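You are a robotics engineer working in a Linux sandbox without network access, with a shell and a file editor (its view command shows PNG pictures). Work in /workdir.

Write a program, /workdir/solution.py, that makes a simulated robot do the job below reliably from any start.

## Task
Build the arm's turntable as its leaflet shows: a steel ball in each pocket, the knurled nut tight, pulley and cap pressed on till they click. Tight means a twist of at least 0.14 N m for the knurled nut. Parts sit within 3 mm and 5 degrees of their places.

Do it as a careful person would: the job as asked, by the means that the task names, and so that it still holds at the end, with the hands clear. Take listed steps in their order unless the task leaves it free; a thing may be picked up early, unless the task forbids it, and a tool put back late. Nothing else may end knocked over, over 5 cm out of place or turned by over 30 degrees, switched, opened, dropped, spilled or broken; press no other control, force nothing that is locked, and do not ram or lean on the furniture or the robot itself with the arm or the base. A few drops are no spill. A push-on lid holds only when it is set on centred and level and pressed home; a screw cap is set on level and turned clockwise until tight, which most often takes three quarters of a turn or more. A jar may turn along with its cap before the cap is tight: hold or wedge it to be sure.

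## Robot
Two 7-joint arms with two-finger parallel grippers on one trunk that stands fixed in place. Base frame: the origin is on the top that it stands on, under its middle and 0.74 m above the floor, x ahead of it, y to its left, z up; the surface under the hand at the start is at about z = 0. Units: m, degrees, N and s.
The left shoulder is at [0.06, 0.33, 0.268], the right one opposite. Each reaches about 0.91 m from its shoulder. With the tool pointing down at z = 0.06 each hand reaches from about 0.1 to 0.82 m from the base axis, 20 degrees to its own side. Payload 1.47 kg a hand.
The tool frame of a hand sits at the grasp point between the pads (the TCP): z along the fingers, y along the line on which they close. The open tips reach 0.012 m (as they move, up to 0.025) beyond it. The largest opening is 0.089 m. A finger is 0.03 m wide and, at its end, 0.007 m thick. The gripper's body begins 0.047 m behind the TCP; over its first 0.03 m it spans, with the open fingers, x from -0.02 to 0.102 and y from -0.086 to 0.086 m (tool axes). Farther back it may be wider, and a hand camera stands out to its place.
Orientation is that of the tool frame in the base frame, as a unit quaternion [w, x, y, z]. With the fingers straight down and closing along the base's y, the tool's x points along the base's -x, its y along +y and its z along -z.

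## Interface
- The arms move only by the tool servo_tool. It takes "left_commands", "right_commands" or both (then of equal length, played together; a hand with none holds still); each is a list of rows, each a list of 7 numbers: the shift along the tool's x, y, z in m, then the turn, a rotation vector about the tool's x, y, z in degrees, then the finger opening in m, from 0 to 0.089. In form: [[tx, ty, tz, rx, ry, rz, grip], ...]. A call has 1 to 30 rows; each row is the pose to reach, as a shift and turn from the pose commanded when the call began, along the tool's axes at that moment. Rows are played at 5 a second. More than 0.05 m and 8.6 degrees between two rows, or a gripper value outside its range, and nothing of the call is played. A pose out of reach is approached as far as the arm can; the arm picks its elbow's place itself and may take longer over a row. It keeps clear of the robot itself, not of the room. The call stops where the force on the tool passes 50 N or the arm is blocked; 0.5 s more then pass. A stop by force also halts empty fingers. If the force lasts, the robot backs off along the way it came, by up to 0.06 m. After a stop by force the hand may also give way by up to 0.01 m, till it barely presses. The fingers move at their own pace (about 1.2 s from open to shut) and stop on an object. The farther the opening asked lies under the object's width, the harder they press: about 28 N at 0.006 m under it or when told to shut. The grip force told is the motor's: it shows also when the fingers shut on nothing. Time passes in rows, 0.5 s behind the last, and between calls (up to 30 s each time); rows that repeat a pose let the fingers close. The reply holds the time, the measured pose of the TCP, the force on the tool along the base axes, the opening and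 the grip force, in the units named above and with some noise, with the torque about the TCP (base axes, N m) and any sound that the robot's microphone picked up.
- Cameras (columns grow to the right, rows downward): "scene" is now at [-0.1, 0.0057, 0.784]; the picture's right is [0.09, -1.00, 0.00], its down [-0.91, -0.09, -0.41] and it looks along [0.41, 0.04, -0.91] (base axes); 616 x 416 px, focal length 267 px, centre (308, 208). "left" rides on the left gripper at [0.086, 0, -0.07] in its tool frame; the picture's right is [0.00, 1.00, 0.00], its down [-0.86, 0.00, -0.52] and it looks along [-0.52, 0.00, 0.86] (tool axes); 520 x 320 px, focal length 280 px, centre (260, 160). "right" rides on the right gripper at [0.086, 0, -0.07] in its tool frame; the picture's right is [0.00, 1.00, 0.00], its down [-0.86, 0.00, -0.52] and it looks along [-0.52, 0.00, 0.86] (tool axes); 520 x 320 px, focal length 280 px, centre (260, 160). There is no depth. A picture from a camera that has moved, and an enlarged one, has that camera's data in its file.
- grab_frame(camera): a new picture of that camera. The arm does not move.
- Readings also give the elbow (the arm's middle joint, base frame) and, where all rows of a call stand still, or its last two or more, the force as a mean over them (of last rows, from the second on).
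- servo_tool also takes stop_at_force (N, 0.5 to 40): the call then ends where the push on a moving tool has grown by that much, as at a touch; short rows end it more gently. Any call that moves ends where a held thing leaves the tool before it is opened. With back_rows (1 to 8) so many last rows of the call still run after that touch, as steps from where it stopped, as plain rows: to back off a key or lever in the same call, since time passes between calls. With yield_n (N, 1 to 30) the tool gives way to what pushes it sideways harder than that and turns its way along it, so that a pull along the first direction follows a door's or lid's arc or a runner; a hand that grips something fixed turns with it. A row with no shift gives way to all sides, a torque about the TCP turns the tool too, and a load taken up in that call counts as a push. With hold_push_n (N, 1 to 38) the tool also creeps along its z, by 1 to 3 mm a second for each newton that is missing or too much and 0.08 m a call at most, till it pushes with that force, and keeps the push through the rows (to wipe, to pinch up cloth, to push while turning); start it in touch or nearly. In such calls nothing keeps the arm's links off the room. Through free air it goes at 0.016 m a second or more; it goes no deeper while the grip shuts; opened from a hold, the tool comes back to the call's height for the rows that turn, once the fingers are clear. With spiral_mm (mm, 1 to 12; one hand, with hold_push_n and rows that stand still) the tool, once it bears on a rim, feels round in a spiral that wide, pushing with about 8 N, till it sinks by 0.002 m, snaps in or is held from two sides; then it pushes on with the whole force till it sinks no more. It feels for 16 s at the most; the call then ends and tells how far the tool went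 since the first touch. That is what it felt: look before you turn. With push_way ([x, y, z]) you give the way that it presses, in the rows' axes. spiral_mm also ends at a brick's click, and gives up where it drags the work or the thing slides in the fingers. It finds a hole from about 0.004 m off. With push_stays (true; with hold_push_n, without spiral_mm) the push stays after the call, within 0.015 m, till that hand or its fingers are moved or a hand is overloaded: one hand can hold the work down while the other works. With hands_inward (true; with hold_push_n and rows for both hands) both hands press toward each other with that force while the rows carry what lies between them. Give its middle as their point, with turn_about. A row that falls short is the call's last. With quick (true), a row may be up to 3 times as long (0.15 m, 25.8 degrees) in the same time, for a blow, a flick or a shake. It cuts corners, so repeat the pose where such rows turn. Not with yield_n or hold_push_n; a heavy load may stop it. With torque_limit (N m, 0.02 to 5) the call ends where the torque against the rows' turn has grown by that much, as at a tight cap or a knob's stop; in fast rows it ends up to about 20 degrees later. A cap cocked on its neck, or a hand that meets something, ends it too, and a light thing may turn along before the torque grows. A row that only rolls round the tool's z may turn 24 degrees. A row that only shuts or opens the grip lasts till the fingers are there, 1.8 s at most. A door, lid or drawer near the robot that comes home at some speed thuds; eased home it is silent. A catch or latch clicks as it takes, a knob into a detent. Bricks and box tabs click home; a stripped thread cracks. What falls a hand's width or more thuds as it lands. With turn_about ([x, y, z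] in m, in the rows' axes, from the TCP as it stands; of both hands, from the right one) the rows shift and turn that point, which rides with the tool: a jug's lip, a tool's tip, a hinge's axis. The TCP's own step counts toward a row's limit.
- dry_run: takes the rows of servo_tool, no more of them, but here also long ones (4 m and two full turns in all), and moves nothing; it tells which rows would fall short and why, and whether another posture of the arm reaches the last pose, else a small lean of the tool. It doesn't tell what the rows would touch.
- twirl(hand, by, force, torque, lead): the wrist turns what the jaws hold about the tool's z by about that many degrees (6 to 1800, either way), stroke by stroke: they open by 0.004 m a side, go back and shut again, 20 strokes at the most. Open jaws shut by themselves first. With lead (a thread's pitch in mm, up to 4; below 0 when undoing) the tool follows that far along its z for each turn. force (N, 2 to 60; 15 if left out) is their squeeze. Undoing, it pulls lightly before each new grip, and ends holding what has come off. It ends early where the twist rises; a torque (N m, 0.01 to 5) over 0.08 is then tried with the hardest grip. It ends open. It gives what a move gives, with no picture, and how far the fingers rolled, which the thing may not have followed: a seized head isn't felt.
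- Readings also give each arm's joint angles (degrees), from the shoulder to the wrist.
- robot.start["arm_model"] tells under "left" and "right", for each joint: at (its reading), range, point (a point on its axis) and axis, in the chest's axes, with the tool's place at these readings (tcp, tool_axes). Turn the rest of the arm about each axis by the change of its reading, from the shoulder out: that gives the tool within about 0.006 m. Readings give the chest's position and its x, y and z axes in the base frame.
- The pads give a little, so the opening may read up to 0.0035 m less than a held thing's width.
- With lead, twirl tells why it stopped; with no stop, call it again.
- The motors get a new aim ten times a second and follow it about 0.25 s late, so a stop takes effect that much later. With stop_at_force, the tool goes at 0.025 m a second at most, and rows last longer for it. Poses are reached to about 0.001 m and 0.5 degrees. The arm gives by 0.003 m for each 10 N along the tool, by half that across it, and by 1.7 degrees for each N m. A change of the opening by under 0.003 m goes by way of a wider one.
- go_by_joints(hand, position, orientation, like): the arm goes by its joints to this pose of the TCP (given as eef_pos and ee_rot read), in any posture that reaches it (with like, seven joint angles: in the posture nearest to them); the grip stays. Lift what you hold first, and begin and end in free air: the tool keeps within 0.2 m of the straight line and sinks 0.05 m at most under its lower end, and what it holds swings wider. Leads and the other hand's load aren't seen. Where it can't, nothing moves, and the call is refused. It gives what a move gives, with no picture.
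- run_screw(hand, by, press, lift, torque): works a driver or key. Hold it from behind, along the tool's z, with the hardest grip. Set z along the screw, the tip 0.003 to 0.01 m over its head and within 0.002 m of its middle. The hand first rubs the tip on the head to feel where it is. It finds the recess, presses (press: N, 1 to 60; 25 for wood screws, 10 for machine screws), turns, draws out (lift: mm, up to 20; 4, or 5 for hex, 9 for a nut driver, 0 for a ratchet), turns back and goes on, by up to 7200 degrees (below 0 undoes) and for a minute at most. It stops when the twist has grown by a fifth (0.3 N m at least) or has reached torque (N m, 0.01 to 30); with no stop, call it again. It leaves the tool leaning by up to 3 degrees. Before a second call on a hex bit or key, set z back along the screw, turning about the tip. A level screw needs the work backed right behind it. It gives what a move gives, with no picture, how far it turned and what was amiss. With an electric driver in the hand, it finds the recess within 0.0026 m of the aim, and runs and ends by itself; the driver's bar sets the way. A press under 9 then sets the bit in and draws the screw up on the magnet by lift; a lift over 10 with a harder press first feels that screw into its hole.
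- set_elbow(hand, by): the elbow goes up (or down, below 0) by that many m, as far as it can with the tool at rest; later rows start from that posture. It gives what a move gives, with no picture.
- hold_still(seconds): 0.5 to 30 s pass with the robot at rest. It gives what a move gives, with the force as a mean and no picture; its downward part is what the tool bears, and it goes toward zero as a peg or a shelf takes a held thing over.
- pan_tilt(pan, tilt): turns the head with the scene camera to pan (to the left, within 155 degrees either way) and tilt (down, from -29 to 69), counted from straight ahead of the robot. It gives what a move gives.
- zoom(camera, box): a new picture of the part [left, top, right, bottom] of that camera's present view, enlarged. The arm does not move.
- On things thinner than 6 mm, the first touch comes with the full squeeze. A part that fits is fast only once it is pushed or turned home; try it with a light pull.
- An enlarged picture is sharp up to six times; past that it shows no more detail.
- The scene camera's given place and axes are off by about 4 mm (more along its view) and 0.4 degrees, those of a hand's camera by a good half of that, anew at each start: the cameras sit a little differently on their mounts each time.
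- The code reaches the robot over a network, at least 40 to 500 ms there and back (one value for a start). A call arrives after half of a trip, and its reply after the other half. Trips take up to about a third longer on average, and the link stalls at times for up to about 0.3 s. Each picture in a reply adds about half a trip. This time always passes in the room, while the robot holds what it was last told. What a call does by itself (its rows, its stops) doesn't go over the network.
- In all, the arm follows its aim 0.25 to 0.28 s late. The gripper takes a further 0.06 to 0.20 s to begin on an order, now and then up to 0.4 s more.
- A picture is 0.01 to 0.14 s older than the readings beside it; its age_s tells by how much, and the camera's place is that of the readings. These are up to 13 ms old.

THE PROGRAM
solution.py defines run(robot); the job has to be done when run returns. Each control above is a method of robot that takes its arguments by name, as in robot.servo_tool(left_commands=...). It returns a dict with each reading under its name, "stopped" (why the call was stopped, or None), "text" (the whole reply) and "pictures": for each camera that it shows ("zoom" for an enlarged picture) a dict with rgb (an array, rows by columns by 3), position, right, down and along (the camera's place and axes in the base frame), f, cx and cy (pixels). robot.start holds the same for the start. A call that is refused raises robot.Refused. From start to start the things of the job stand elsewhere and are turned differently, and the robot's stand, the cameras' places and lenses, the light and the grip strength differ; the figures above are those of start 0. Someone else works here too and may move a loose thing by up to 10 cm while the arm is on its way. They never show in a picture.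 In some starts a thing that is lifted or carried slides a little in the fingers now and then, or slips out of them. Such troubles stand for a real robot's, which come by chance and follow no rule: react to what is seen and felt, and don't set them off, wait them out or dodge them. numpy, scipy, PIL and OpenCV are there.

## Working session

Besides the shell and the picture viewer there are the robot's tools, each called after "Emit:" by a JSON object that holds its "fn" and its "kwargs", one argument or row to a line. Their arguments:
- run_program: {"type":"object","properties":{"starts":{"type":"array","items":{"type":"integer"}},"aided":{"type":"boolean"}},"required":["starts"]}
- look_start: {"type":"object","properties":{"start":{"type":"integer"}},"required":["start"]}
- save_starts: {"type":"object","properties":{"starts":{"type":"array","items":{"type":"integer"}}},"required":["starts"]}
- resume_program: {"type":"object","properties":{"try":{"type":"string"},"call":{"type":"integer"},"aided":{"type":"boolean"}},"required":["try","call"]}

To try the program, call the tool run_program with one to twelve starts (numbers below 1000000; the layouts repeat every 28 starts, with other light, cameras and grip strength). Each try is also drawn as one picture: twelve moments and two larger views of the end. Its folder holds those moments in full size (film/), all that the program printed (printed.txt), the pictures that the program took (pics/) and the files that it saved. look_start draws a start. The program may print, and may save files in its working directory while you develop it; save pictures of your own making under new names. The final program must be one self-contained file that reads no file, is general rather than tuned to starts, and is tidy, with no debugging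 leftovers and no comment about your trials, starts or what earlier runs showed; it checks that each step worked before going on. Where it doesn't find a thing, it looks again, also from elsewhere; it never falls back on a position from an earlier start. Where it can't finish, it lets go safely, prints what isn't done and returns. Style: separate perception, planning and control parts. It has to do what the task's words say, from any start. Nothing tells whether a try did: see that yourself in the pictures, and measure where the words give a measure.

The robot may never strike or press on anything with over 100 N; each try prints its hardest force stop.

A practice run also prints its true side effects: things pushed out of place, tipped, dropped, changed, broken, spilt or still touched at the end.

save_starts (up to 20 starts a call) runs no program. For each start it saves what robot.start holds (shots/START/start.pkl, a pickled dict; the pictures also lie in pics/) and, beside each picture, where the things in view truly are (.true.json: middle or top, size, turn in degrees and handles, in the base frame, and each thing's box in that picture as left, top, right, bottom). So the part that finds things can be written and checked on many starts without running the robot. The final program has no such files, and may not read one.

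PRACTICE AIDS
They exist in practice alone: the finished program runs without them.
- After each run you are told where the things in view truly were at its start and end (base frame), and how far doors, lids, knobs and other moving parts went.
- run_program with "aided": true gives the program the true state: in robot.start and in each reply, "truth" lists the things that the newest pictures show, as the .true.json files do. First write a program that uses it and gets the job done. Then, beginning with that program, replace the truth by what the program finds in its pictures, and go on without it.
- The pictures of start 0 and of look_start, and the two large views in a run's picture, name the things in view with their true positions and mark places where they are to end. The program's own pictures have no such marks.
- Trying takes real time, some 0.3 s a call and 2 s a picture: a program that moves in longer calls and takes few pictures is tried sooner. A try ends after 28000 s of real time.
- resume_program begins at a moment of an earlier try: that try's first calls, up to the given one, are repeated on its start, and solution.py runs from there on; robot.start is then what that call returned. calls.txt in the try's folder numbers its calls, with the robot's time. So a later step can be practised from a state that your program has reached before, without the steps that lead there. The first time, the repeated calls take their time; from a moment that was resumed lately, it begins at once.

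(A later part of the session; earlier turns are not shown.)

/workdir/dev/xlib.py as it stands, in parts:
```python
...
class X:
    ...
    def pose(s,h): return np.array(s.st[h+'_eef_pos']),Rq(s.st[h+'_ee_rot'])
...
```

View /workdir/m.png

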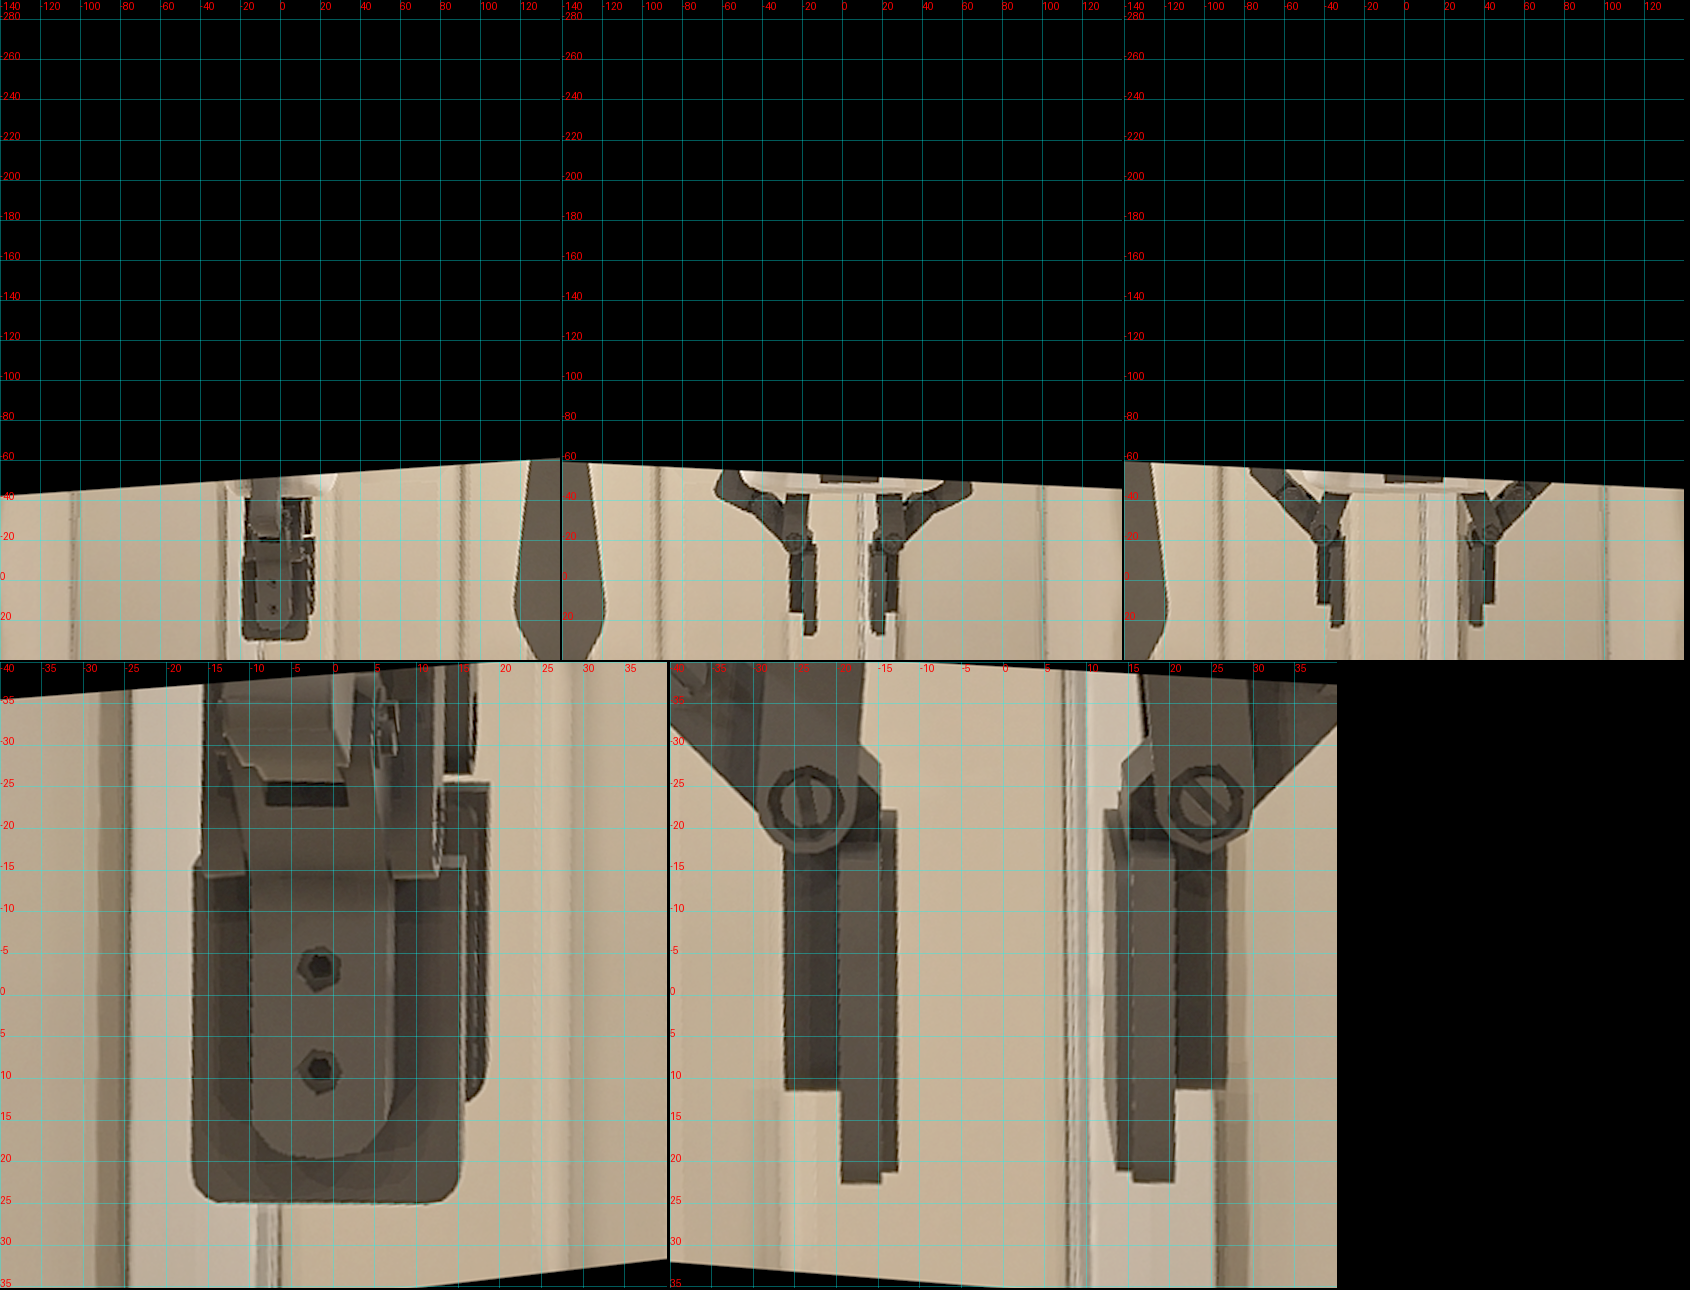

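```bash
cd /workdir
cat > dev/data.py <<'E'
import pickle,glob,numpy as np
def load(run):
    L=pickle.load(open(run+'/log.pkl','rb'))
    truth={}
    for l in L:
        for t in l['reply'].get('truth',[]): truth[(t['name'],tuple(t['centre']))]=t
    pics=[(l['tag'],l['kw']['camera'],list(l['reply']['pictures'].values())[0]) for l in L if l['reply'].get('pictures')]
    return pics,list(truth.values())
KIND={'turntable base':'base','ball cage':'cage','steel ball':'ball','platter':'platter','sealed bearing':'bearing','nylon spacer':'spacer','brass washer':'washer','toothed pulley':'pulley','knurled nut':'nut','encoder cap':'cap'}
E
cat > dev/a7.py <<'E'
import sys; sys.path.insert(0,'dev')
from data import *
from scipy import ndimage as ni
np.set_printoptions(precision=2,suppress=True,linewidth=200)
def samp(c,P):
    v=(P-c['position'])@np.array([c['right'],c['down'],c['along']]).T;u=v[:,:2]/v[:,2:]*c['f']+[c['cx'],c['cy']]
    H,W=c['rgb'].shape[:2]
    if (u<0).any() or (u[:,0]>=W).any() or (u[:,1]>=H).any(): return None
    return np.log(c['rgb'][u[:,1].astype(int),u[:,0].astype(int)]+6.)
def feat(l): return np.median(np.stack([l[:,0]-l[:,1],l[:,2]-l[:,1],l[:,1]],1),0)
def ring(c,r,z): a=np.linspace(0,6.28,40);return np.stack([c[0]+r*np.cos(a),c[1]+r*np.sin(a),a*0+z],1)
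for run in sorted(glob.glob('runs/008*')):
    pics,tr=load(run)
    for cam in('scene','right'):
        out={}
        for tag,cm,c in pics:
            if cm!=cam or tag=='scene':continue
            for t in tr:
                k=KIND.get(t['name'])
                if k in('cage','platter','base','pulley','nut','washer'):
                    r,z,ro=dict(cage=(.033,.007,.09),platter=(.05,.007,.09),base=(.052,.016,.09),pulley=(.0265,.014,.045),nut=(.012,.014,.03),washer=(.009,.008,.03))[k]
                    a=samp(c,ring(t['centre'],r,z));b=samp(c,ring(t['centre'],ro,0))
                    if a is not None and b is not None:
                        out.setdefault('wood' if k!='washer' else 'tray',[]).append(feat(b));out.setdefault(k,[]).append(np.r_[feat(a)[:2],feat(a)[2]-feat(b)[2]])
        w=np.median(out['wood'],0);print(run[-7:],cam,'wood',w,np.std(out['wood'],0),*[k[:4]+str(np.median(out[k],0)-[w[0],w[1],0]) for k in('cage','platter','pulley','nut','washer','tray') if k in out])
E
python3 dev/a7.py
```

```text
_start1 scene wood [ 0.19 -0.35  4.82] [0.   0.01 0.11] pull[-0.05  0.13 -0.34] nut[-0.09  0.18 -0.98] wash[ 0.13 -0.56  0.25] tray[-0.49  0.01  4.44]
_start1 right wood [ 0.18 -0.35  4.74] [0.01 0.01 0.05] pull[-0.05  0.1  -0.16] nut[-0.04  0.14 -0.96] wash[ 0.09 -0.39 -0.11] tray[-0.48 -0.    4.5 ]
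start10 scene wood [ 0.19 -0.35  4.63] [0.01 0.01 0.1 ] cage[ 0.58 -0.4  -0.46] plat[-0.68  0.86 -0.85] pull[-0.    0.02 -0.09] nut[-0.03  0.08 -0.79] wash[-0.02 -0.24 -0.15] tray[-0.49 -0.01  4.34]
start10 right wood [ 0.14 -0.3   4.86] [0.01 0.01 0.06] nut[-0.09  0.2  -1.05] wash[ 0.15 -0.58  0.16] tray[-0.47 -0.01  4.47]
start11 scene wood [ 0.19 -0.36  4.62] [0.01 0.01 0.11] cage[ 0.59 -0.4  -0.49] plat[-0.66  0.85 -0.84] pull[-0.1   0.19  0.09] nut[-0.1   0.19 -1.15] wash[-0.12 -0.37 -0.4 ] tray[-0.5  -0.01  4.23]
start11 right wood [ 0.17 -0.37  4.77] [0.01 0.01 0.1 ] cage[ 0.52 -0.19 -0.44] nut[-0.1   0.2  -1.09] wash[ 0.14 -0.55  0.19] tray[-0.47 -0.    4.4 ]
_start3 scene wood [ 0.21 -0.34  4.95] [0.01 0.01 0.05] plat[-0.66  0.83 -0.64] pull[-0.09  0.19  0.03] nut[-0.07  0.18 -1.14] wash[ 0.13 -0.54  0.29] tray[-0.46 -0.01  4.57]
_start3 right wood [ 0.22 -0.34  4.76] [0.02 0.06 0.43] pull[-0.1   0.19  0.07] nut[-0.06  0.15 -0.99] wash[ 0.13 -0.61  0.21] tray[-0.45 -0.02  4.37]
_start4 scene wood [ 0.12 -0.29  4.94] [0.01 0.02 0.08] cage[ 0.54 -0.42 -0.41] plat[-0.67  0.81 -0.69] wash[ 0.14 -0.6   0.26] tray[-0.48 -0.01  4.49]
_start4 right wood [ 0.17 -0.32  4.97] [0. 0. 0.] wash[ 0.15 -0.58  0.18] tray[-0.45 -0.03  4.57]
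_start6 scene wood [ 0.18 -0.38  4.61] [0. 0. 0.] plat[-0.68  0.86 -0.65] wash[-0.   -0.23 -0.25] tray[-0.48  0.03  4.32]
_start6 right wood [ 0.17 -0.35  4.76] [0.   0.   0.02] wash[ 0.15 -0.59  0.15] tray[-0.46 -0.    4.41]
_start9 scene wood [ 0.21 -0.33  4.91] [0.   0.01 0.02] plat[-0.64  0.83 -0.64] pull[-0.01  0.04 -0.16] nut[-0.03  0.07 -0.24] wash[-0.33 -0.09 -0.07] tray[-0.49  0.01  4.62]
_start9 right wood [ 0.16 -0.3   4.7 ] [0.   0.   0.04] pull[-0.09  0.17  0.03] nut[-0.09  0.19 -1.03] wash[ 0.13 -0.51  0.21] tray[-0.48  0.01  4.33]
```

```bash
cd /workdir && ls && cat dev/kin.py && cat dev/xlib.py
```

```text
dev
m.png
m2.png
mont.py
pics
runs
shots
solution.py
start0
def rotation(axis, angle):
    """Rotation matrices about unit axes (..., 3) by angles (...) in radians."""
    axis, angle = np.asarray(axis, float), np.asarray(angle, float)
    x, y, z = np.moveaxis(axis, -1, 0)
    o = np.zeros_like(x)
    k = np.stack([np.stack([o, -z, y], -1), np.stack([z, o, -x], -1), np.stack([-y, x, o], -1)], -2)
    return np.eye(3) + np.sin(angle)[..., None, None] * k + (1 - np.cos(angle))[..., None, None] * (k @ k)


def unit(v):
    v = np.asarray(v, float)
    return v / np.maximum(np.linalg.norm(v, axis=-1, keepdims=True), 1e-12)


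def dot(a, b):
    return np.sum(a * b, -1)


def turned(matrix, v):
    return np.sum(matrix * np.asarray(v)[..., None, :], -1)


def angle_about(axis, a, b):
    """The turn about an axis that brings direction a round to direction b."""
    return np.arctan2(dot(axis, np.cross(a, b)), dot(a, b) - dot(axis, a) * dot(axis, b))


class Kinematics:
    """Forward and closed-form inverse kinematics of one arm; angles in radians."""

    def __init__(self, model, chest):
        self.axes = unit(model['axis'])
        self.points = np.array(model['point']) + chest
        self.tcp = np.array(model['tcp']) + chest
        self.tool = Rotation.from_matrix(np.array(model['tool_axes']).T).as_matrix()
        self.low, self.high = np.radians(model['range']).T
        turns, shifts = self.links(-np.radians(model['at']))
        self.axes = turned(turns, self.axes)
        self.points = turned(turns, self.points) + shifts
        self.tcp, self.tool = turns[6] @ self.tcp + shifts[6], turns[6] @ self.tool
        self.shoulder = self.points[1]

    def links(self, q):
        """Turn (..., 7, 3, 3) and shift (..., 7, 3) of each link from its zero place."""
        turn, shift, turns, shifts = np.eye(3), np.zeros(3), [], []
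        for i in range(7):
            joint = rotation(self.axes[i], q[..., i])
            shift = shift + turned(turn, self.points[i] - joint @ self.points[i])
            turn = turn @ joint
            turns.append(turn)
            shifts.append(shift)
        return np.stack(turns, -3), np.stack(shifts, -2)

    def forward(self, q):
        turns, shifts = self.links(q)
        return turns[..., 6, :, :] @ self.tcp + shifts[..., 6, :], turns[..., 6, :, :] @ self.tool

    def inverse(self, position, axes, step=4.0):
        """All postures (n, 7) that reach a pose, sampled along the last joint."""
        a, shoulder, elbow, wrist = self.axes, self.shoulder, self.points[3], self.points[4]
        q7 = np.tile(np.arange(self.low[6], self.high[6], np.radians(step)), 4)
        swing_side = np.repeat([1, -1, 1, -1], len(q7) // 4)
        lift_side = np.repeat([1, 1, -1, -1], len(q7) // 4)
        hand = axes @ self.tool.T
        link6 = hand @ rotation(a[6], -q7)
        reach = position + hand @ (self.points[6] - self.tcp) + link6 @ (wrist - self.points[6]) - shoulder
        upper, fore = shoulder - elbow, wrist - elbow
        bend = (upper @ upper + fore @ fore - dot(reach, reach)) / (2 * np.linalg.norm(upper) * np.linalg.norm(fore))
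        folded = angle_about(a[3], fore, upper) % (2 * np.pi)
        q4 = folded - np.arccos(np.clip(bend, -1, 1))
        joint4 = rotation(a[3], q4)
        line, straight = unit(reach), unit(joint4 @ fore - upper)
        pivot = unit(np.cross(straight, line))
        aim = rotation(pivot, angle_about(pivot, straight, line))
        axis5, axis6 = turned(aim, joint4 @ a[4]), link6 @ a[5]
        fixed = dot(line, axis5) * dot(line, axis6)
        cosine, sine = dot(axis5, axis6) - fixed, dot(np.cross(line, axis5), axis6)
        lean = -fixed / np.maximum(np.hypot(cosine, sine), 1e-9)
        link3 = rotation(line, np.arctan2(sine, cosine) + swing_side * np.arccos(np.clip(lean, -1, 1))) @ aim
        axis2 = unit(np.cross(a[0], link3 @ a[2])) * lift_side[:, None]
        q1 = angle_about(a[0], a[1], axis2)
        link1 = rotation(a[0], q1)
        q2 = angle_about(axis2, link1 @ a[2], link3 @ a[2])
        q3 = angle_about(link3 @ a[2], axis2, link3 @ a[1])
        link4 = link3 @ joint4
        q5 = angle_about(link4 @ a[4], link4 @ a[5], axis6)
        q6 = angle_about(axis6, link4 @ a[4], link6 @ a[4])
        q = np.stack([q1, q2, q3, q4, q5, q6, q7], -1)
        return q[(abs(bend) < 1) & (abs(lean) < 1) & np.all((q > self.low) & (q < self.high), -1)]
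import numpy as np, pickle, time, math
from scipy.spatial.transform import Rotation as Rot
def Rq(q): return Rot.from_quat([q[1],q[2],q[3],q[0]])
DOWN=Rq([0,0,1,0])
def ori(yaw,pitch=0): 
    # pitch>0: fingers tilt toward heading (camera looks more level)
    return Rot.from_euler('z',yaw,degrees=True)*Rot.from_euler('y',-pitch,degrees=True)*DOWN
CAM=np.array([0.086,0,-0.07]); ALONG=np.array([-0.517,0,0.856])
class X:
    def __init__(s,robot):
        s.r=robot; s.st=dict(robot.start); s.log=[]; s.grip={h:robot.start[h+'_opening'] for h in('left','right')}
        s.cmd={h:s.pose(h) for h in('left','right')}
    def call(s,name,tag=None,**kw):
        r=getattr(s.r,name)(**kw)
        if 'left_eef_pos' in r: s.st=r
        s.log.append(dict(name=name,tag=tag,kw=kw,reply=r,st={k:v for k,v in s.st.items() if k!='pictures'}))
        return r
    def pose(s,h): return np.array(s.st[h+'_eef_pos']),Rq(s.st[h+'_ee_rot'])
    def move(s,h,p,R,grip=None,step=0.04,hold=1,**kw):
        if grip is not None: s.grip[h]=grip
        p0,R0=s.cmd[h]
        d=R0.inv().apply(np.array(p)-p0); r=(R0.inv()*R).as_rotvec(degrees=True)
        n=int(max(np.linalg.norm(d)/step,np.linalg.norm(r)/8))+1
        rows=[[*(d*k/n),*(r*k/n),min(s.grip[h],0.089)] for k in list(range(1,n+1))+[n]*hold]
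        r=s.call('servo_tool',**{h+'_commands':[[float(v) for v in r] for r in rows]},**kw)
        p1,R1=s.pose(h)
        s.cmd[h]=(p1,R1) if r['stopped'] else (np.array(p,float),R)
        print(h,'t',r['t'],'->',np.round(p,4),'err',np.round((p1-p)*1000,1),round(float((R1.inv()*R).magnitude()*57.3),2),r[h+'_ft_force'],r[h+'_opening'],r['stopped'])
        return r
    def look_at(s,h,t,dist,yaw,pitch):
        R=ori(yaw,pitch); p=np.array(t)-R.apply(CAM+ALONG*dist)
        return s.move(h,p,R)
    def zoom_on(s,cam,t,rad,tag=None):
        if cam=='scene': c=s.r.start['pictures']['scene']; pos=c['position'];A=np.array([c['right'],c['down'],c['along']])
        else:
            c=s.r.start['pictures'][cam]; p,R=s.pose(cam); pos=p+R.apply(CAM); A=R.apply([[0,1,0],[-0.856,0,-0.517],ALONG])
        v=A@(np.array(t)-pos); u=c['cx']+c['f']*v[0]/v[2]; w=c['cy']+c['f']*v[1]/v[2]; k=c['f']*rad/v[2]
        H,W=c['rgb'].shape[:2]
        box=[max(0,int(u-k*W/H)),max(0,int(w-k)),min(W,int(u+k*W/H)),min(H,int(w+k))]
        return s.call('zoom',tag=tag,camera=cam,box=box)
    def save(s): pickle.dump(s.log,open('log.pkl','wb'))
```

```bash
cd /workdir && cat dev/fit0.py && cat dev/data.py && ls dev runs shots && cat shots/0/pics/000_scene.true.json | head -c 3000
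```

```text
import pickle,numpy as np,cv2
from scipy.spatial.transform import Rotation as Rot
from scipy.optimize import least_squares
from scipy import ndimage as ni
np.set_printoptions(precision=2,suppress=True,linewidth=160)
def Rq(q): return Rot.from_quat([q[1],q[2],q[3],q[0]])
MOUNT=np.array([[0,-0.8561,-0.5168],[1,0,0],[0,-0.5168,0.8561]])
class V:
    def __init__(s,l,src='cam'):
        c=list(l['reply']['pictures'].values())[0]; s.rgb=c['rgb']; s.f=c['f'];s.cx=c['cx'];s.cy=c['cy'];s.tag=l['tag'];s.h=l['kw']['camera']
        s.p=np.array(c['position']);s.R=Rot.from_matrix(np.array([c['right'],c['down'],c['along']]).T).as_matrix()
        if src=='tcp':
            m=l['st'];s.p=np.array(m[s.h+'_eef_pos'])+s.R@MOUNT.T@[0.086,0,-0.07]
        s.g=cv2.GaussianBlur(s.rgb.astype(np.float32),(0,0),0.7)
    def proj(s,P,cal):
        R=s.R@Rot.from_rotvec(cal[3:6]).as_matrix(); p=s.p+s.R@cal[:3]
        v=(P-p)@R; f=s.f*(1+(cal[6] if len(cal)>6 else 0))
        return np.stack([s.cx+f*v[...,0]/v[...,2],s.cy+f*v[...,1]/v[...,2]],-1)-0.5
def circ(c,r,z,a): return np.stack([c[0]+r*np.cos(a),c[1]+r*np.sin(a),z+0*a],-1)
def edges(v,c,r,z,cal,w,pol,n=90,chan=None):
    a=np.linspace(0,2*np.pi,n,endpoint=False)
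    u=v.proj(circ(c,r,z,a),cal);t=v.proj(circ(c,r,z,a+1e-3),cal)-u;nn=np.stack([t[:,1],-t[:,0]],1);nn/=np.linalg.norm(nn,axis=1)[:,None]
    nn*=np.sign(((v.proj(circ(c,r*1.01,z,a),cal)-u)*nn).sum(1))[:,None]
    s=np.arange(-w,w+.01,.5);P=u[:,None]+nn[:,None]*s[:,None]
    g=v.g@(np.ones(3)/3 if chan is None else np.array(chan))
    I=ni.map_coordinates(g,[P[...,1],P[...,0]],order=1,cval=np.nan);D=(I[:,2:]-I[:,:-2])*pol
    ok=np.isfinite(D).all(1);D=np.nan_to_num(D);k=D[:,1:-1].argmax(1)+1;i=np.arange(n)
    off=(D[i,k-1]-D[i,k+1])/(2*(D[i,k-1]-2*D[i,k]+D[i,k+1])-1e-9)
    ok&=(D[i,k]>max(3,0.4*np.median(D[i,k])))&(abs(off)<1)
    return a[ok],(u+nn*(s[k+1]+off*.5)[:,None])[ok],nn[ok]
if __name__=='__main__':
  L=pickle.load(open('runs/005_start0/log.pkl','rb'))
  for src in('cam','tcp'):
   for nf in (6,7):
    vs=[V(l,src) for l in L if l['tag']=='base']
    x=np.array([.225,.032,.046,.0565,.016]+[0]*nf)
    for w in(14,8,4,2,2):
        E=[(v,j,*edges(v,x[:2],x[2+j],x[4],x[5:],w,(1,-1)[j])) for v in vs for j in(0,1)]
        def res(x,flat=True):
            r=[((v.proj(circ(x[:2],x[2+j],x[4],a),x[5:])-u)*n).sum(1) for v,j,a,u,n in E]
            return np.concatenate(r) if flat else r
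        x=least_squares(res,x,loss='soft_l1',f_scale=0.5,x_scale=1e-3).x
    print(src,x*1000,[round(float(np.median(abs(r))),2) for r in res(x,False)])
    if src=='cam' and nf==6: np.save('dev/cal0.npy',x)
import pickle,glob,numpy as np
def load(run):
    L=pickle.load(open(run+'/log.pkl','rb'))
    truth={}
    for l in L:
        for t in l['reply'].get('truth',[]): truth[(t['name'],tuple(t['centre']))]=t
    pics=[(l['tag'],l['kw']['camera'],list(l['reply']['pictures'].values())[0]) for l in L if l['reply'].get('pictures')]
    return pics,list(truth.values())
KIND={'turntable base':'base','ball cage':'cage','steel ball':'ball','platter':'platter','sealed bearing':'bearing','nylon spacer':'spacer','brass washer':'washer','toothed pulley':'pulley','knurled nut':'nut','encoder cap':'cap'}
dev:
a1.py
a2.py
a3.py
a4.py
a5.py
a6.py
a7.py
cal0.npy
data.py
e1.py
e2.py
e3.py
e4.py
e5.py
e6.py
fit0.py
kin.py
xlib.py

runs:
002_start0
003_start0
004_start0
005_start0
006_start11
007_start11
008_start1
008_start10
008_start11
008_start3
008_start4
008_start6
008_start9
009_start0

shots:
0
1
10
11
12
13
2
3
4
5
6
7
8
9
{"time_s": 0.0, "things": [{"name": "turntable base", "centre": [0.225, 0.032, 0.046], "size": [0.14, 0.14, 0.092], "yaw": 8.0, "tilt": 0, "foot_top_z": [0.0, 0.092], "box": [287, 194, 331, 237]}, {"name": "ball cage", "centre": [0.209, 0.224, 0.009], "size": [0.132, 0.139, 0.017], "yaw": 92.0, "tilt": 0, "foot_top_z": [0.0, 0.017], "box": [226, 195, 269, 236]}, {"name": "steel ball", "centre": [0.268, -0.332, 0.01], "size": [0.019, 0.019, 0.019], "yaw": 126.0, "tilt": 0, "foot_top_z": [0.0, 0.019], "box": [421, 209, 428, 215]}, {"name": "steel ball", "centre": [0.114, -0.077, 0.01], "size": [0.019, 0.019, 0.019], "yaw": 4.0, "tilt": 0, "foot_top_z": [0.0, 0.019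], "box": [339, 249, 345, 255]}, {"name": "steel ball", "centre": [0.425, -0.056, 0.01], "size": [0.019, 0.019, 0.019], "yaw": -133.0, "tilt": 0, "foot_top_z": [0.0, 0.019]}, {"name": "steel ball", "centre": [0.341, -0.138, 0.014], "size": [0.019, 0.019, 0.019], "yaw": -142.0, "tilt": 0, "foot_top_z": [0.004, 0.023]}, {"name": "steel ball", "centre": [0.413, -0.125, 0.01], "size": [0.019, 0.019, 0.019], "yaw": -86.0, "tilt": 0, "foot_top_z": [0.0, 0.019]}, {"name": "steel ball", "centre": [0.337, -0.299, 0.01], "size": [0.019, 0.019, 0.019], "yaw": 12.0, "tilt": 0, "foot_top_z": [0.0, 0.019]}, {"name": "steel ball", "centre": [0.334, -0.037, 0.01], "size": [0.019, 0.019, 0.019], "yaw": -146.0, "tilt": 0, "foot_top_z": [0.0, 0.019]}, {"name": "steel ball", "centre": [0.404, -0.175, 0.01], "size": [0.019, 0.019, 0.019], "yaw": -92.0, "tilt": 0, "foot_top_z": [0.0, 0.019]}, {"name": "steel ball", "centre": [0.045, -0.152, 0.01], "size": [0.019, 0.019, 0.019], "yaw": -25.0, "tilt": 0, "foot_top_z": [0.0, 0.019], "box": [364, 275, 371, 282]}, {"name": "platter", "centre": [0.378, 0.309, 0.014], "size": [0.136, 0.136, 0.028], "yaw": 180.0, "tilt": 0, "foot_top_z": [0.0, 0.028], "box": [212, 151, 253, 185]}, {"name": "sealed bearing", "centre": [0.439, -0.005, 0.005], "size": [0.032, 0.032, 0.01], "yaw": -61.0, "tilt": 0, "foot_top_z": [0.0, 0.01], "box": [320, 155, 330, 164]}, {"name": "nylon spacer", "centre": [0.387, -0.289, 0.007], "size": [0.019, 0.019, 0.013], "yaw": 64.0, "tilt": 0, "foot_top_z": [0.0, 0.013], "box": [405, 175, 412, 182]}, {"name": "brass washer", "centre": [0.289, -0.147, 0.01], "size": [0.026, 0.026, 0.004], "yaw": -109.0, "tilt": 0, "foot_top_z": [0.008, 0.012], "box": [362, 197, 370, 205]}, {"name": "toothed pulley", "centre": [0.344, 0.167, 0.007],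 "size": [0.059, 0.059, 0.014], "yaw": -101.0, "tilt": 0, "foot_top_z": [0.0, 0.014], "box": [263, 170, 281, 188]}]}
```

View /workdir/start0/pics/000_scene.png

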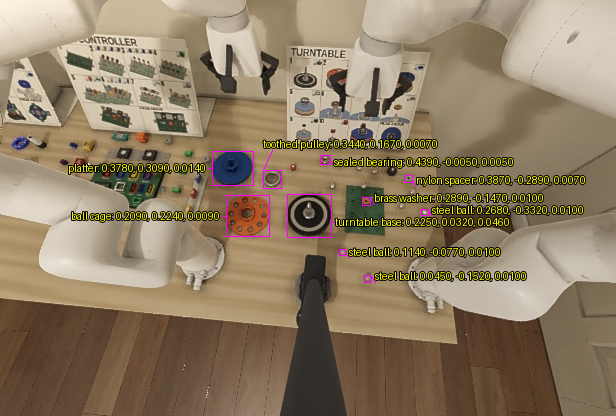

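```bash
cd /workdir && python3 - <<'E'
import json,glob
for s in [0,1,3]:
    T={}
    for f in glob.glob(f'shots/{s}/pics/*.true.json'):
        for t in json.load(open(f))['things']: T[(t['name'],tuple(t['centre']))]=t
    print(s)
    for k,t in sorted(T.items()): print('  ',k,t['yaw'],t['tilt'],t['foot_top_z'])
E
cat dev/e6.py | head -60; cat runs/009_start0/calls.txt | head
```

```text
0
   ('ball cage', (0.209, 0.224, 0.009)) 92.0 0 [0.0, 0.017]
   ('brass washer', (0.289, -0.147, 0.01)) -109.0 0 [0.008, 0.012]
   ('nylon spacer', (0.387, -0.289, 0.007)) 64.0 0 [0.0, 0.013]
   ('platter', (0.378, 0.309, 0.014)) 180.0 0 [0.0, 0.028]
   ('sealed bearing', (0.439, -0.005, 0.005)) -61.0 0 [0.0, 0.01]
   ('steel ball', (0.045, -0.152, 0.01)) -25.0 0 [0.0, 0.019]
   ('steel ball', (0.114, -0.077, 0.01)) 4.0 0 [0.0, 0.019]
   ('steel ball', (0.268, -0.332, 0.01)) 126.0 0 [0.0, 0.019]
   ('steel ball', (0.334, -0.037, 0.01)) -146.0 0 [0.0, 0.019]
   ('steel ball', (0.337, -0.299, 0.01)) 12.0 0 [0.0, 0.019]
   ('steel ball', (0.341, -0.138, 0.014)) -142.0 0 [0.004, 0.023]
   ('steel ball', (0.404, -0.175, 0.01)) -92.0 0 [0.0, 0.019]
   ('steel ball', (0.413, -0.125, 0.01)) -86.0 0 [0.0, 0.019]
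   ('steel ball', (0.425, -0.056, 0.01)) -133.0 0 [0.0, 0.019]
   ('toothed pulley', (0.344, 0.167, 0.007)) -101.0 0 [0.0, 0.014]
   ('turntable base', (0.225, 0.032, 0.046)) 8.0 0 [0.0, 0.092]
1
   ('ball cage', (0.266, 0.234, 0.009)) 164.0 0 [0.0, 0.017]
   ('blue fuse', (0.366, 0.355, 0.019)) -90.0 0 [0.004, 0.033]
   ('brass washer', (0.317, -0.219, 0.006)) -85.0 0 [0.004, 0.008]
   ('encoder cap', (0.437, -0.173, 0.007)) 100.0 0 [0.0, 0.014]
   ('knurled nut', (0.394, -0.383, 0.011)) -33.0 0 [0.0, 0.022]
   ('platter', (0.554, 0.224, 0.014)) 157.0 0 [0.0, 0.028]
   ('red fuse', (0.308, 0.355, 0.019)) -90.0 0 [0.004, 0.033]
   ('sealed bearing', (0.417, -0.303, 0.005)) 49.0 0 [0.0, 0.01]
   ('steel ball', (0.432, -0.128, 0.01)) 25.0 0 [0.0, 0.019]
   ('steel ball', (0.448, -0.222, 0.01)) -39.0 0 [0.0, 0.019]
   ('steel ball', (0.51, -0.154, 0.01)) -83.0 0 [0.0, 0.019]
   ('thumb nut', (0.448, 0.355, 0.007)) -90.0 0 [0.0, 0.014]
   ('toothed pulley', (0.483, 0.013, 0.007)) -174.0 0 [0.0, 0.014]
   ('turntable base', (0.336, 0.039, 0.046)) 167.0 0 [0.0, 0.092]
   ('turntable leaflet', (0.635, -0.12, 0.133)) -90.0 0 [0.0, 0.265]
   ('yellow fuse', (0.25, 0.355, 0.019)) -90.0 0 [0.004, 0.033]
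3
   ('ball cage', (0.28, 0.211, 0.009)) 19.0 0 [0.0, 0.017]
   ('blue fuse', (0.366, 0.355, 0.019)) -90.0 0 [0.004, 0.033]
   ('brass washer', (0.358, -0.184, 0.006)) -84.0 0 [0.004, 0.008]
   ('encoder cap', (0.433, -0.141, 0.007)) -173.0 0 [0.0, 0.014]
   ('knurled nut', (0.478, -0.226, 0.011)) -115.0 0 [0.0, 0.022]
   ('nylon spacer', (0.343, -0.043, 0.007)) -53.0 0 [0.0, 0.013]
   ('platter', (0.458, 0.199, 0.014)) -86.0 0 [0.0, 0.028]
   ('red fuse', (0.308, 0.355, 0.019)) -90.0 0 [0.004, 0.033]
   ('sealed bearing', (0.494, -0.035, 0.005)) 80.0 0 [0.0, 0.01]
   ('steel ball', (0.33, 0.023, 0.01)) 12.0 0 [0.0, 0.019]
   ('steel ball', (0.374, 0.043, 0.01)) -69.0 0 [0.0, 0.019]
   ('thumb nut', (0.448, 0.355, 0.007)) -90.0 0 [0.0, 0.014]
   ('toothed pulley', (0.418, -0.062, 0.007)) 46.0 0 [0.0, 0.014]
   ('turntable base', (0.191, -0.017, 0.046)) -3.0 0 [0.0, 0.092]
   ('turntable leaflet', (0.632, -0.115, 0.133)) -89.0 0 [0.0, 0.265]
   ('yellow fuse', (0.25, 0.355, 0.019)) -90.0 0 [0.004, 0.033]
def run(robot):
    x=X(robot)
    try:
        P=np.array([0.33,-0.08,0.2])
        x.move('left',[0.33,0.3,0.3],ori(-10))
        x.move('right',P,ori(-5),grip=0.026,hold=3)
        x.move('left',[0.33,0.3,0.3],ori(-90,20))
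        x.look_at('left',P+[0,0,0.03],0.4,-90,55)
        x.zoom_on('left',P+[0,0,0.1],0.15,'a');x.zoom_on('left',P+[0,0,0.0],0.04,'a')
        x.move('right',P,ori(-90))
        x.zoom_on('left',P+[0,0,0.1],0.15,'b');x.zoom_on('left',P+[0,0,0.0],0.04,'b')
        x.move('right',P,ori(-90),grip=0.06,hold=4)
        x.zoom_on('left',P+[0,0,0.1],0.15,'c')
    finally: x.save()
1 1.8 s servo_tool
2 4.2 s servo_tool
3 7.3 s servo_tool
4 8.4 s servo_tool
5 8.9 s zoom
6 9.4 s zoom
7 13.0 s servo_tool
8 13.4 s zoom
9 14.0 s zoom
10 16.7 s servo_tool
```

```bash
cd /workdir && python3 - <<'E'
import sys; sys.path.insert(0,'dev')
from data import *
p,t=load('runs/004_start0')
for a in sorted(t,key=lambda a:a['name']): print(a['name'],a['centre'],a['foot_top_z'])
print([ (a,b) for a,b,c in p])
E
cat dev/e2.py
```

```text
ball cage [0.209, 0.224, 0.009] [0.0, 0.017]
blue fuse [0.316, 0.405, 0.019] [0.004, 0.033]
brass washer [0.289, -0.147, 0.01] [0.008, 0.012]
encoder cap [0.397, 0.101, 0.007] [0.0, 0.014]
knurled nut [0.411, -0.235, 0.011] [0.0, 0.022]
nylon spacer [0.387, -0.289, 0.007] [0.0, 0.013]
platter [0.378, 0.309, 0.014] [0.0, 0.028]
red fuse [0.258, 0.405, 0.019] [0.004, 0.033]
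sealed bearing [0.439, -0.005, 0.005] [0.0, 0.01]
steel ball [0.268, -0.332, 0.01] [0.0, 0.019]
steel ball [0.114, -0.077, 0.01] [0.0, 0.019]
steel ball [0.425, -0.056, 0.01] [0.0, 0.019]
steel ball [0.341, -0.138, 0.014] [0.004, 0.023]
steel ball [0.413, -0.125, 0.01] [0.0, 0.019]
steel ball [0.337, -0.299, 0.01] [0.0, 0.019]
steel ball [0.334, -0.037, 0.01] [0.0, 0.019]
steel ball [0.404, -0.175, 0.01] [0.0, 0.019]
steel ball [0.045, -0.152, 0.01] [0.0, 0.019]
steel ball [0.283, -0.261, 0.01] [0.0, 0.019]
toothed pulley [0.344, 0.167, 0.007] [0.0, 0.014]
turntable base [0.225, 0.032, 0.046] [0.0, 0.092]
[('spacer_top', 'right'), ('nut_top', 'right'), ('washer_top', 'right'), ('ball_top', 'right'), ('bearing_top', 'right'), ('cap_top', 'right'), ('pulley_top', 'right'), ('pulley_side', 'right'), ('cap_side', 'right'), ('bearing_side', 'right'), ('ball_side', 'right'), ('washer_side', 'right'), ('nut_side', 'right'), ('spacer_side', 'right'), ('mast', 'right'), ('mast', 'right'), ('mast', 'right'), ('base', 'right'), ('base', 'right'), ('spindle', 'right'), ('spindle', 'right'), ('cage', 'left'), ('cage', 'left'), ('cage', 'left'), ('cage', 'left'), ('platter', 'left'), ('platter', 'left'), ('platter', 'left'), ('platter', 'left')]
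def run(robot):
    x=X(robot)
    try:
        x.move('left',[0.3,0.45,0.35],ori(0))
        h='right'
        b=(0.225,0.032,0.02)
        x.move(h,[0.3,-0.05,0.22],ori(-20))
        for yaw,pitch,d in ((-20,-10,.25),(-60,0,.25),(-110,-25,.24),(-160,0,.26),(-210,15,.24),(-250,35,.27),(-280,0,.3),(-250,-20,.25)):
            x.look_at(h,b,d,yaw,pitch); x.zoom_on(h,b,0.075,'base')
        x.move(h,[0.25,-0.1,0.2],ori(-150))
        x.move(h,[0.22,-0.2,0.15],ori(-60))
        p=np.array([0.21,-0.2,0.06]);R=ori(-60)
        x.move(h,p,R)
        for k in range(3):
            x.move(h,p,R); x.call('zoom',camera=h,box=[130,100,390,260])
        for k in range(4):
            x.move(h,x.cmd[h][0]+p-x.pose(h)[0],R); print('   resid',(x.pose(h)[0]-p)*1000)
        for d in ([.0005,0,0],[.001,0,0],[.002,0,0],[.002,.002,0],[0,0,0],[0,0,-0.01],[0,0,-0.02],[0,0,0]):
            x.move(h,p+d,R)
        for g in (0.089,0.07,0.055,0.04,0.03,0.019,0.008):
            x.move(h,[0.21,-0.2,0.033],R,grip=g,hold=5)
            x.move(h,[0.21,-0.2,0.005],R,step=0.002,stop_at_force=3,hold=0)
            print('TOUCH',g,x.st[h+'_opening'],x.st[h+'_eef_pos'],x.st[h+'_ft_force'])
            if g in(0.089,0.019): print(x.st['text'])
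            x.call('grab_frame',tag='touch',camera=h)
    finally: x.save()
```

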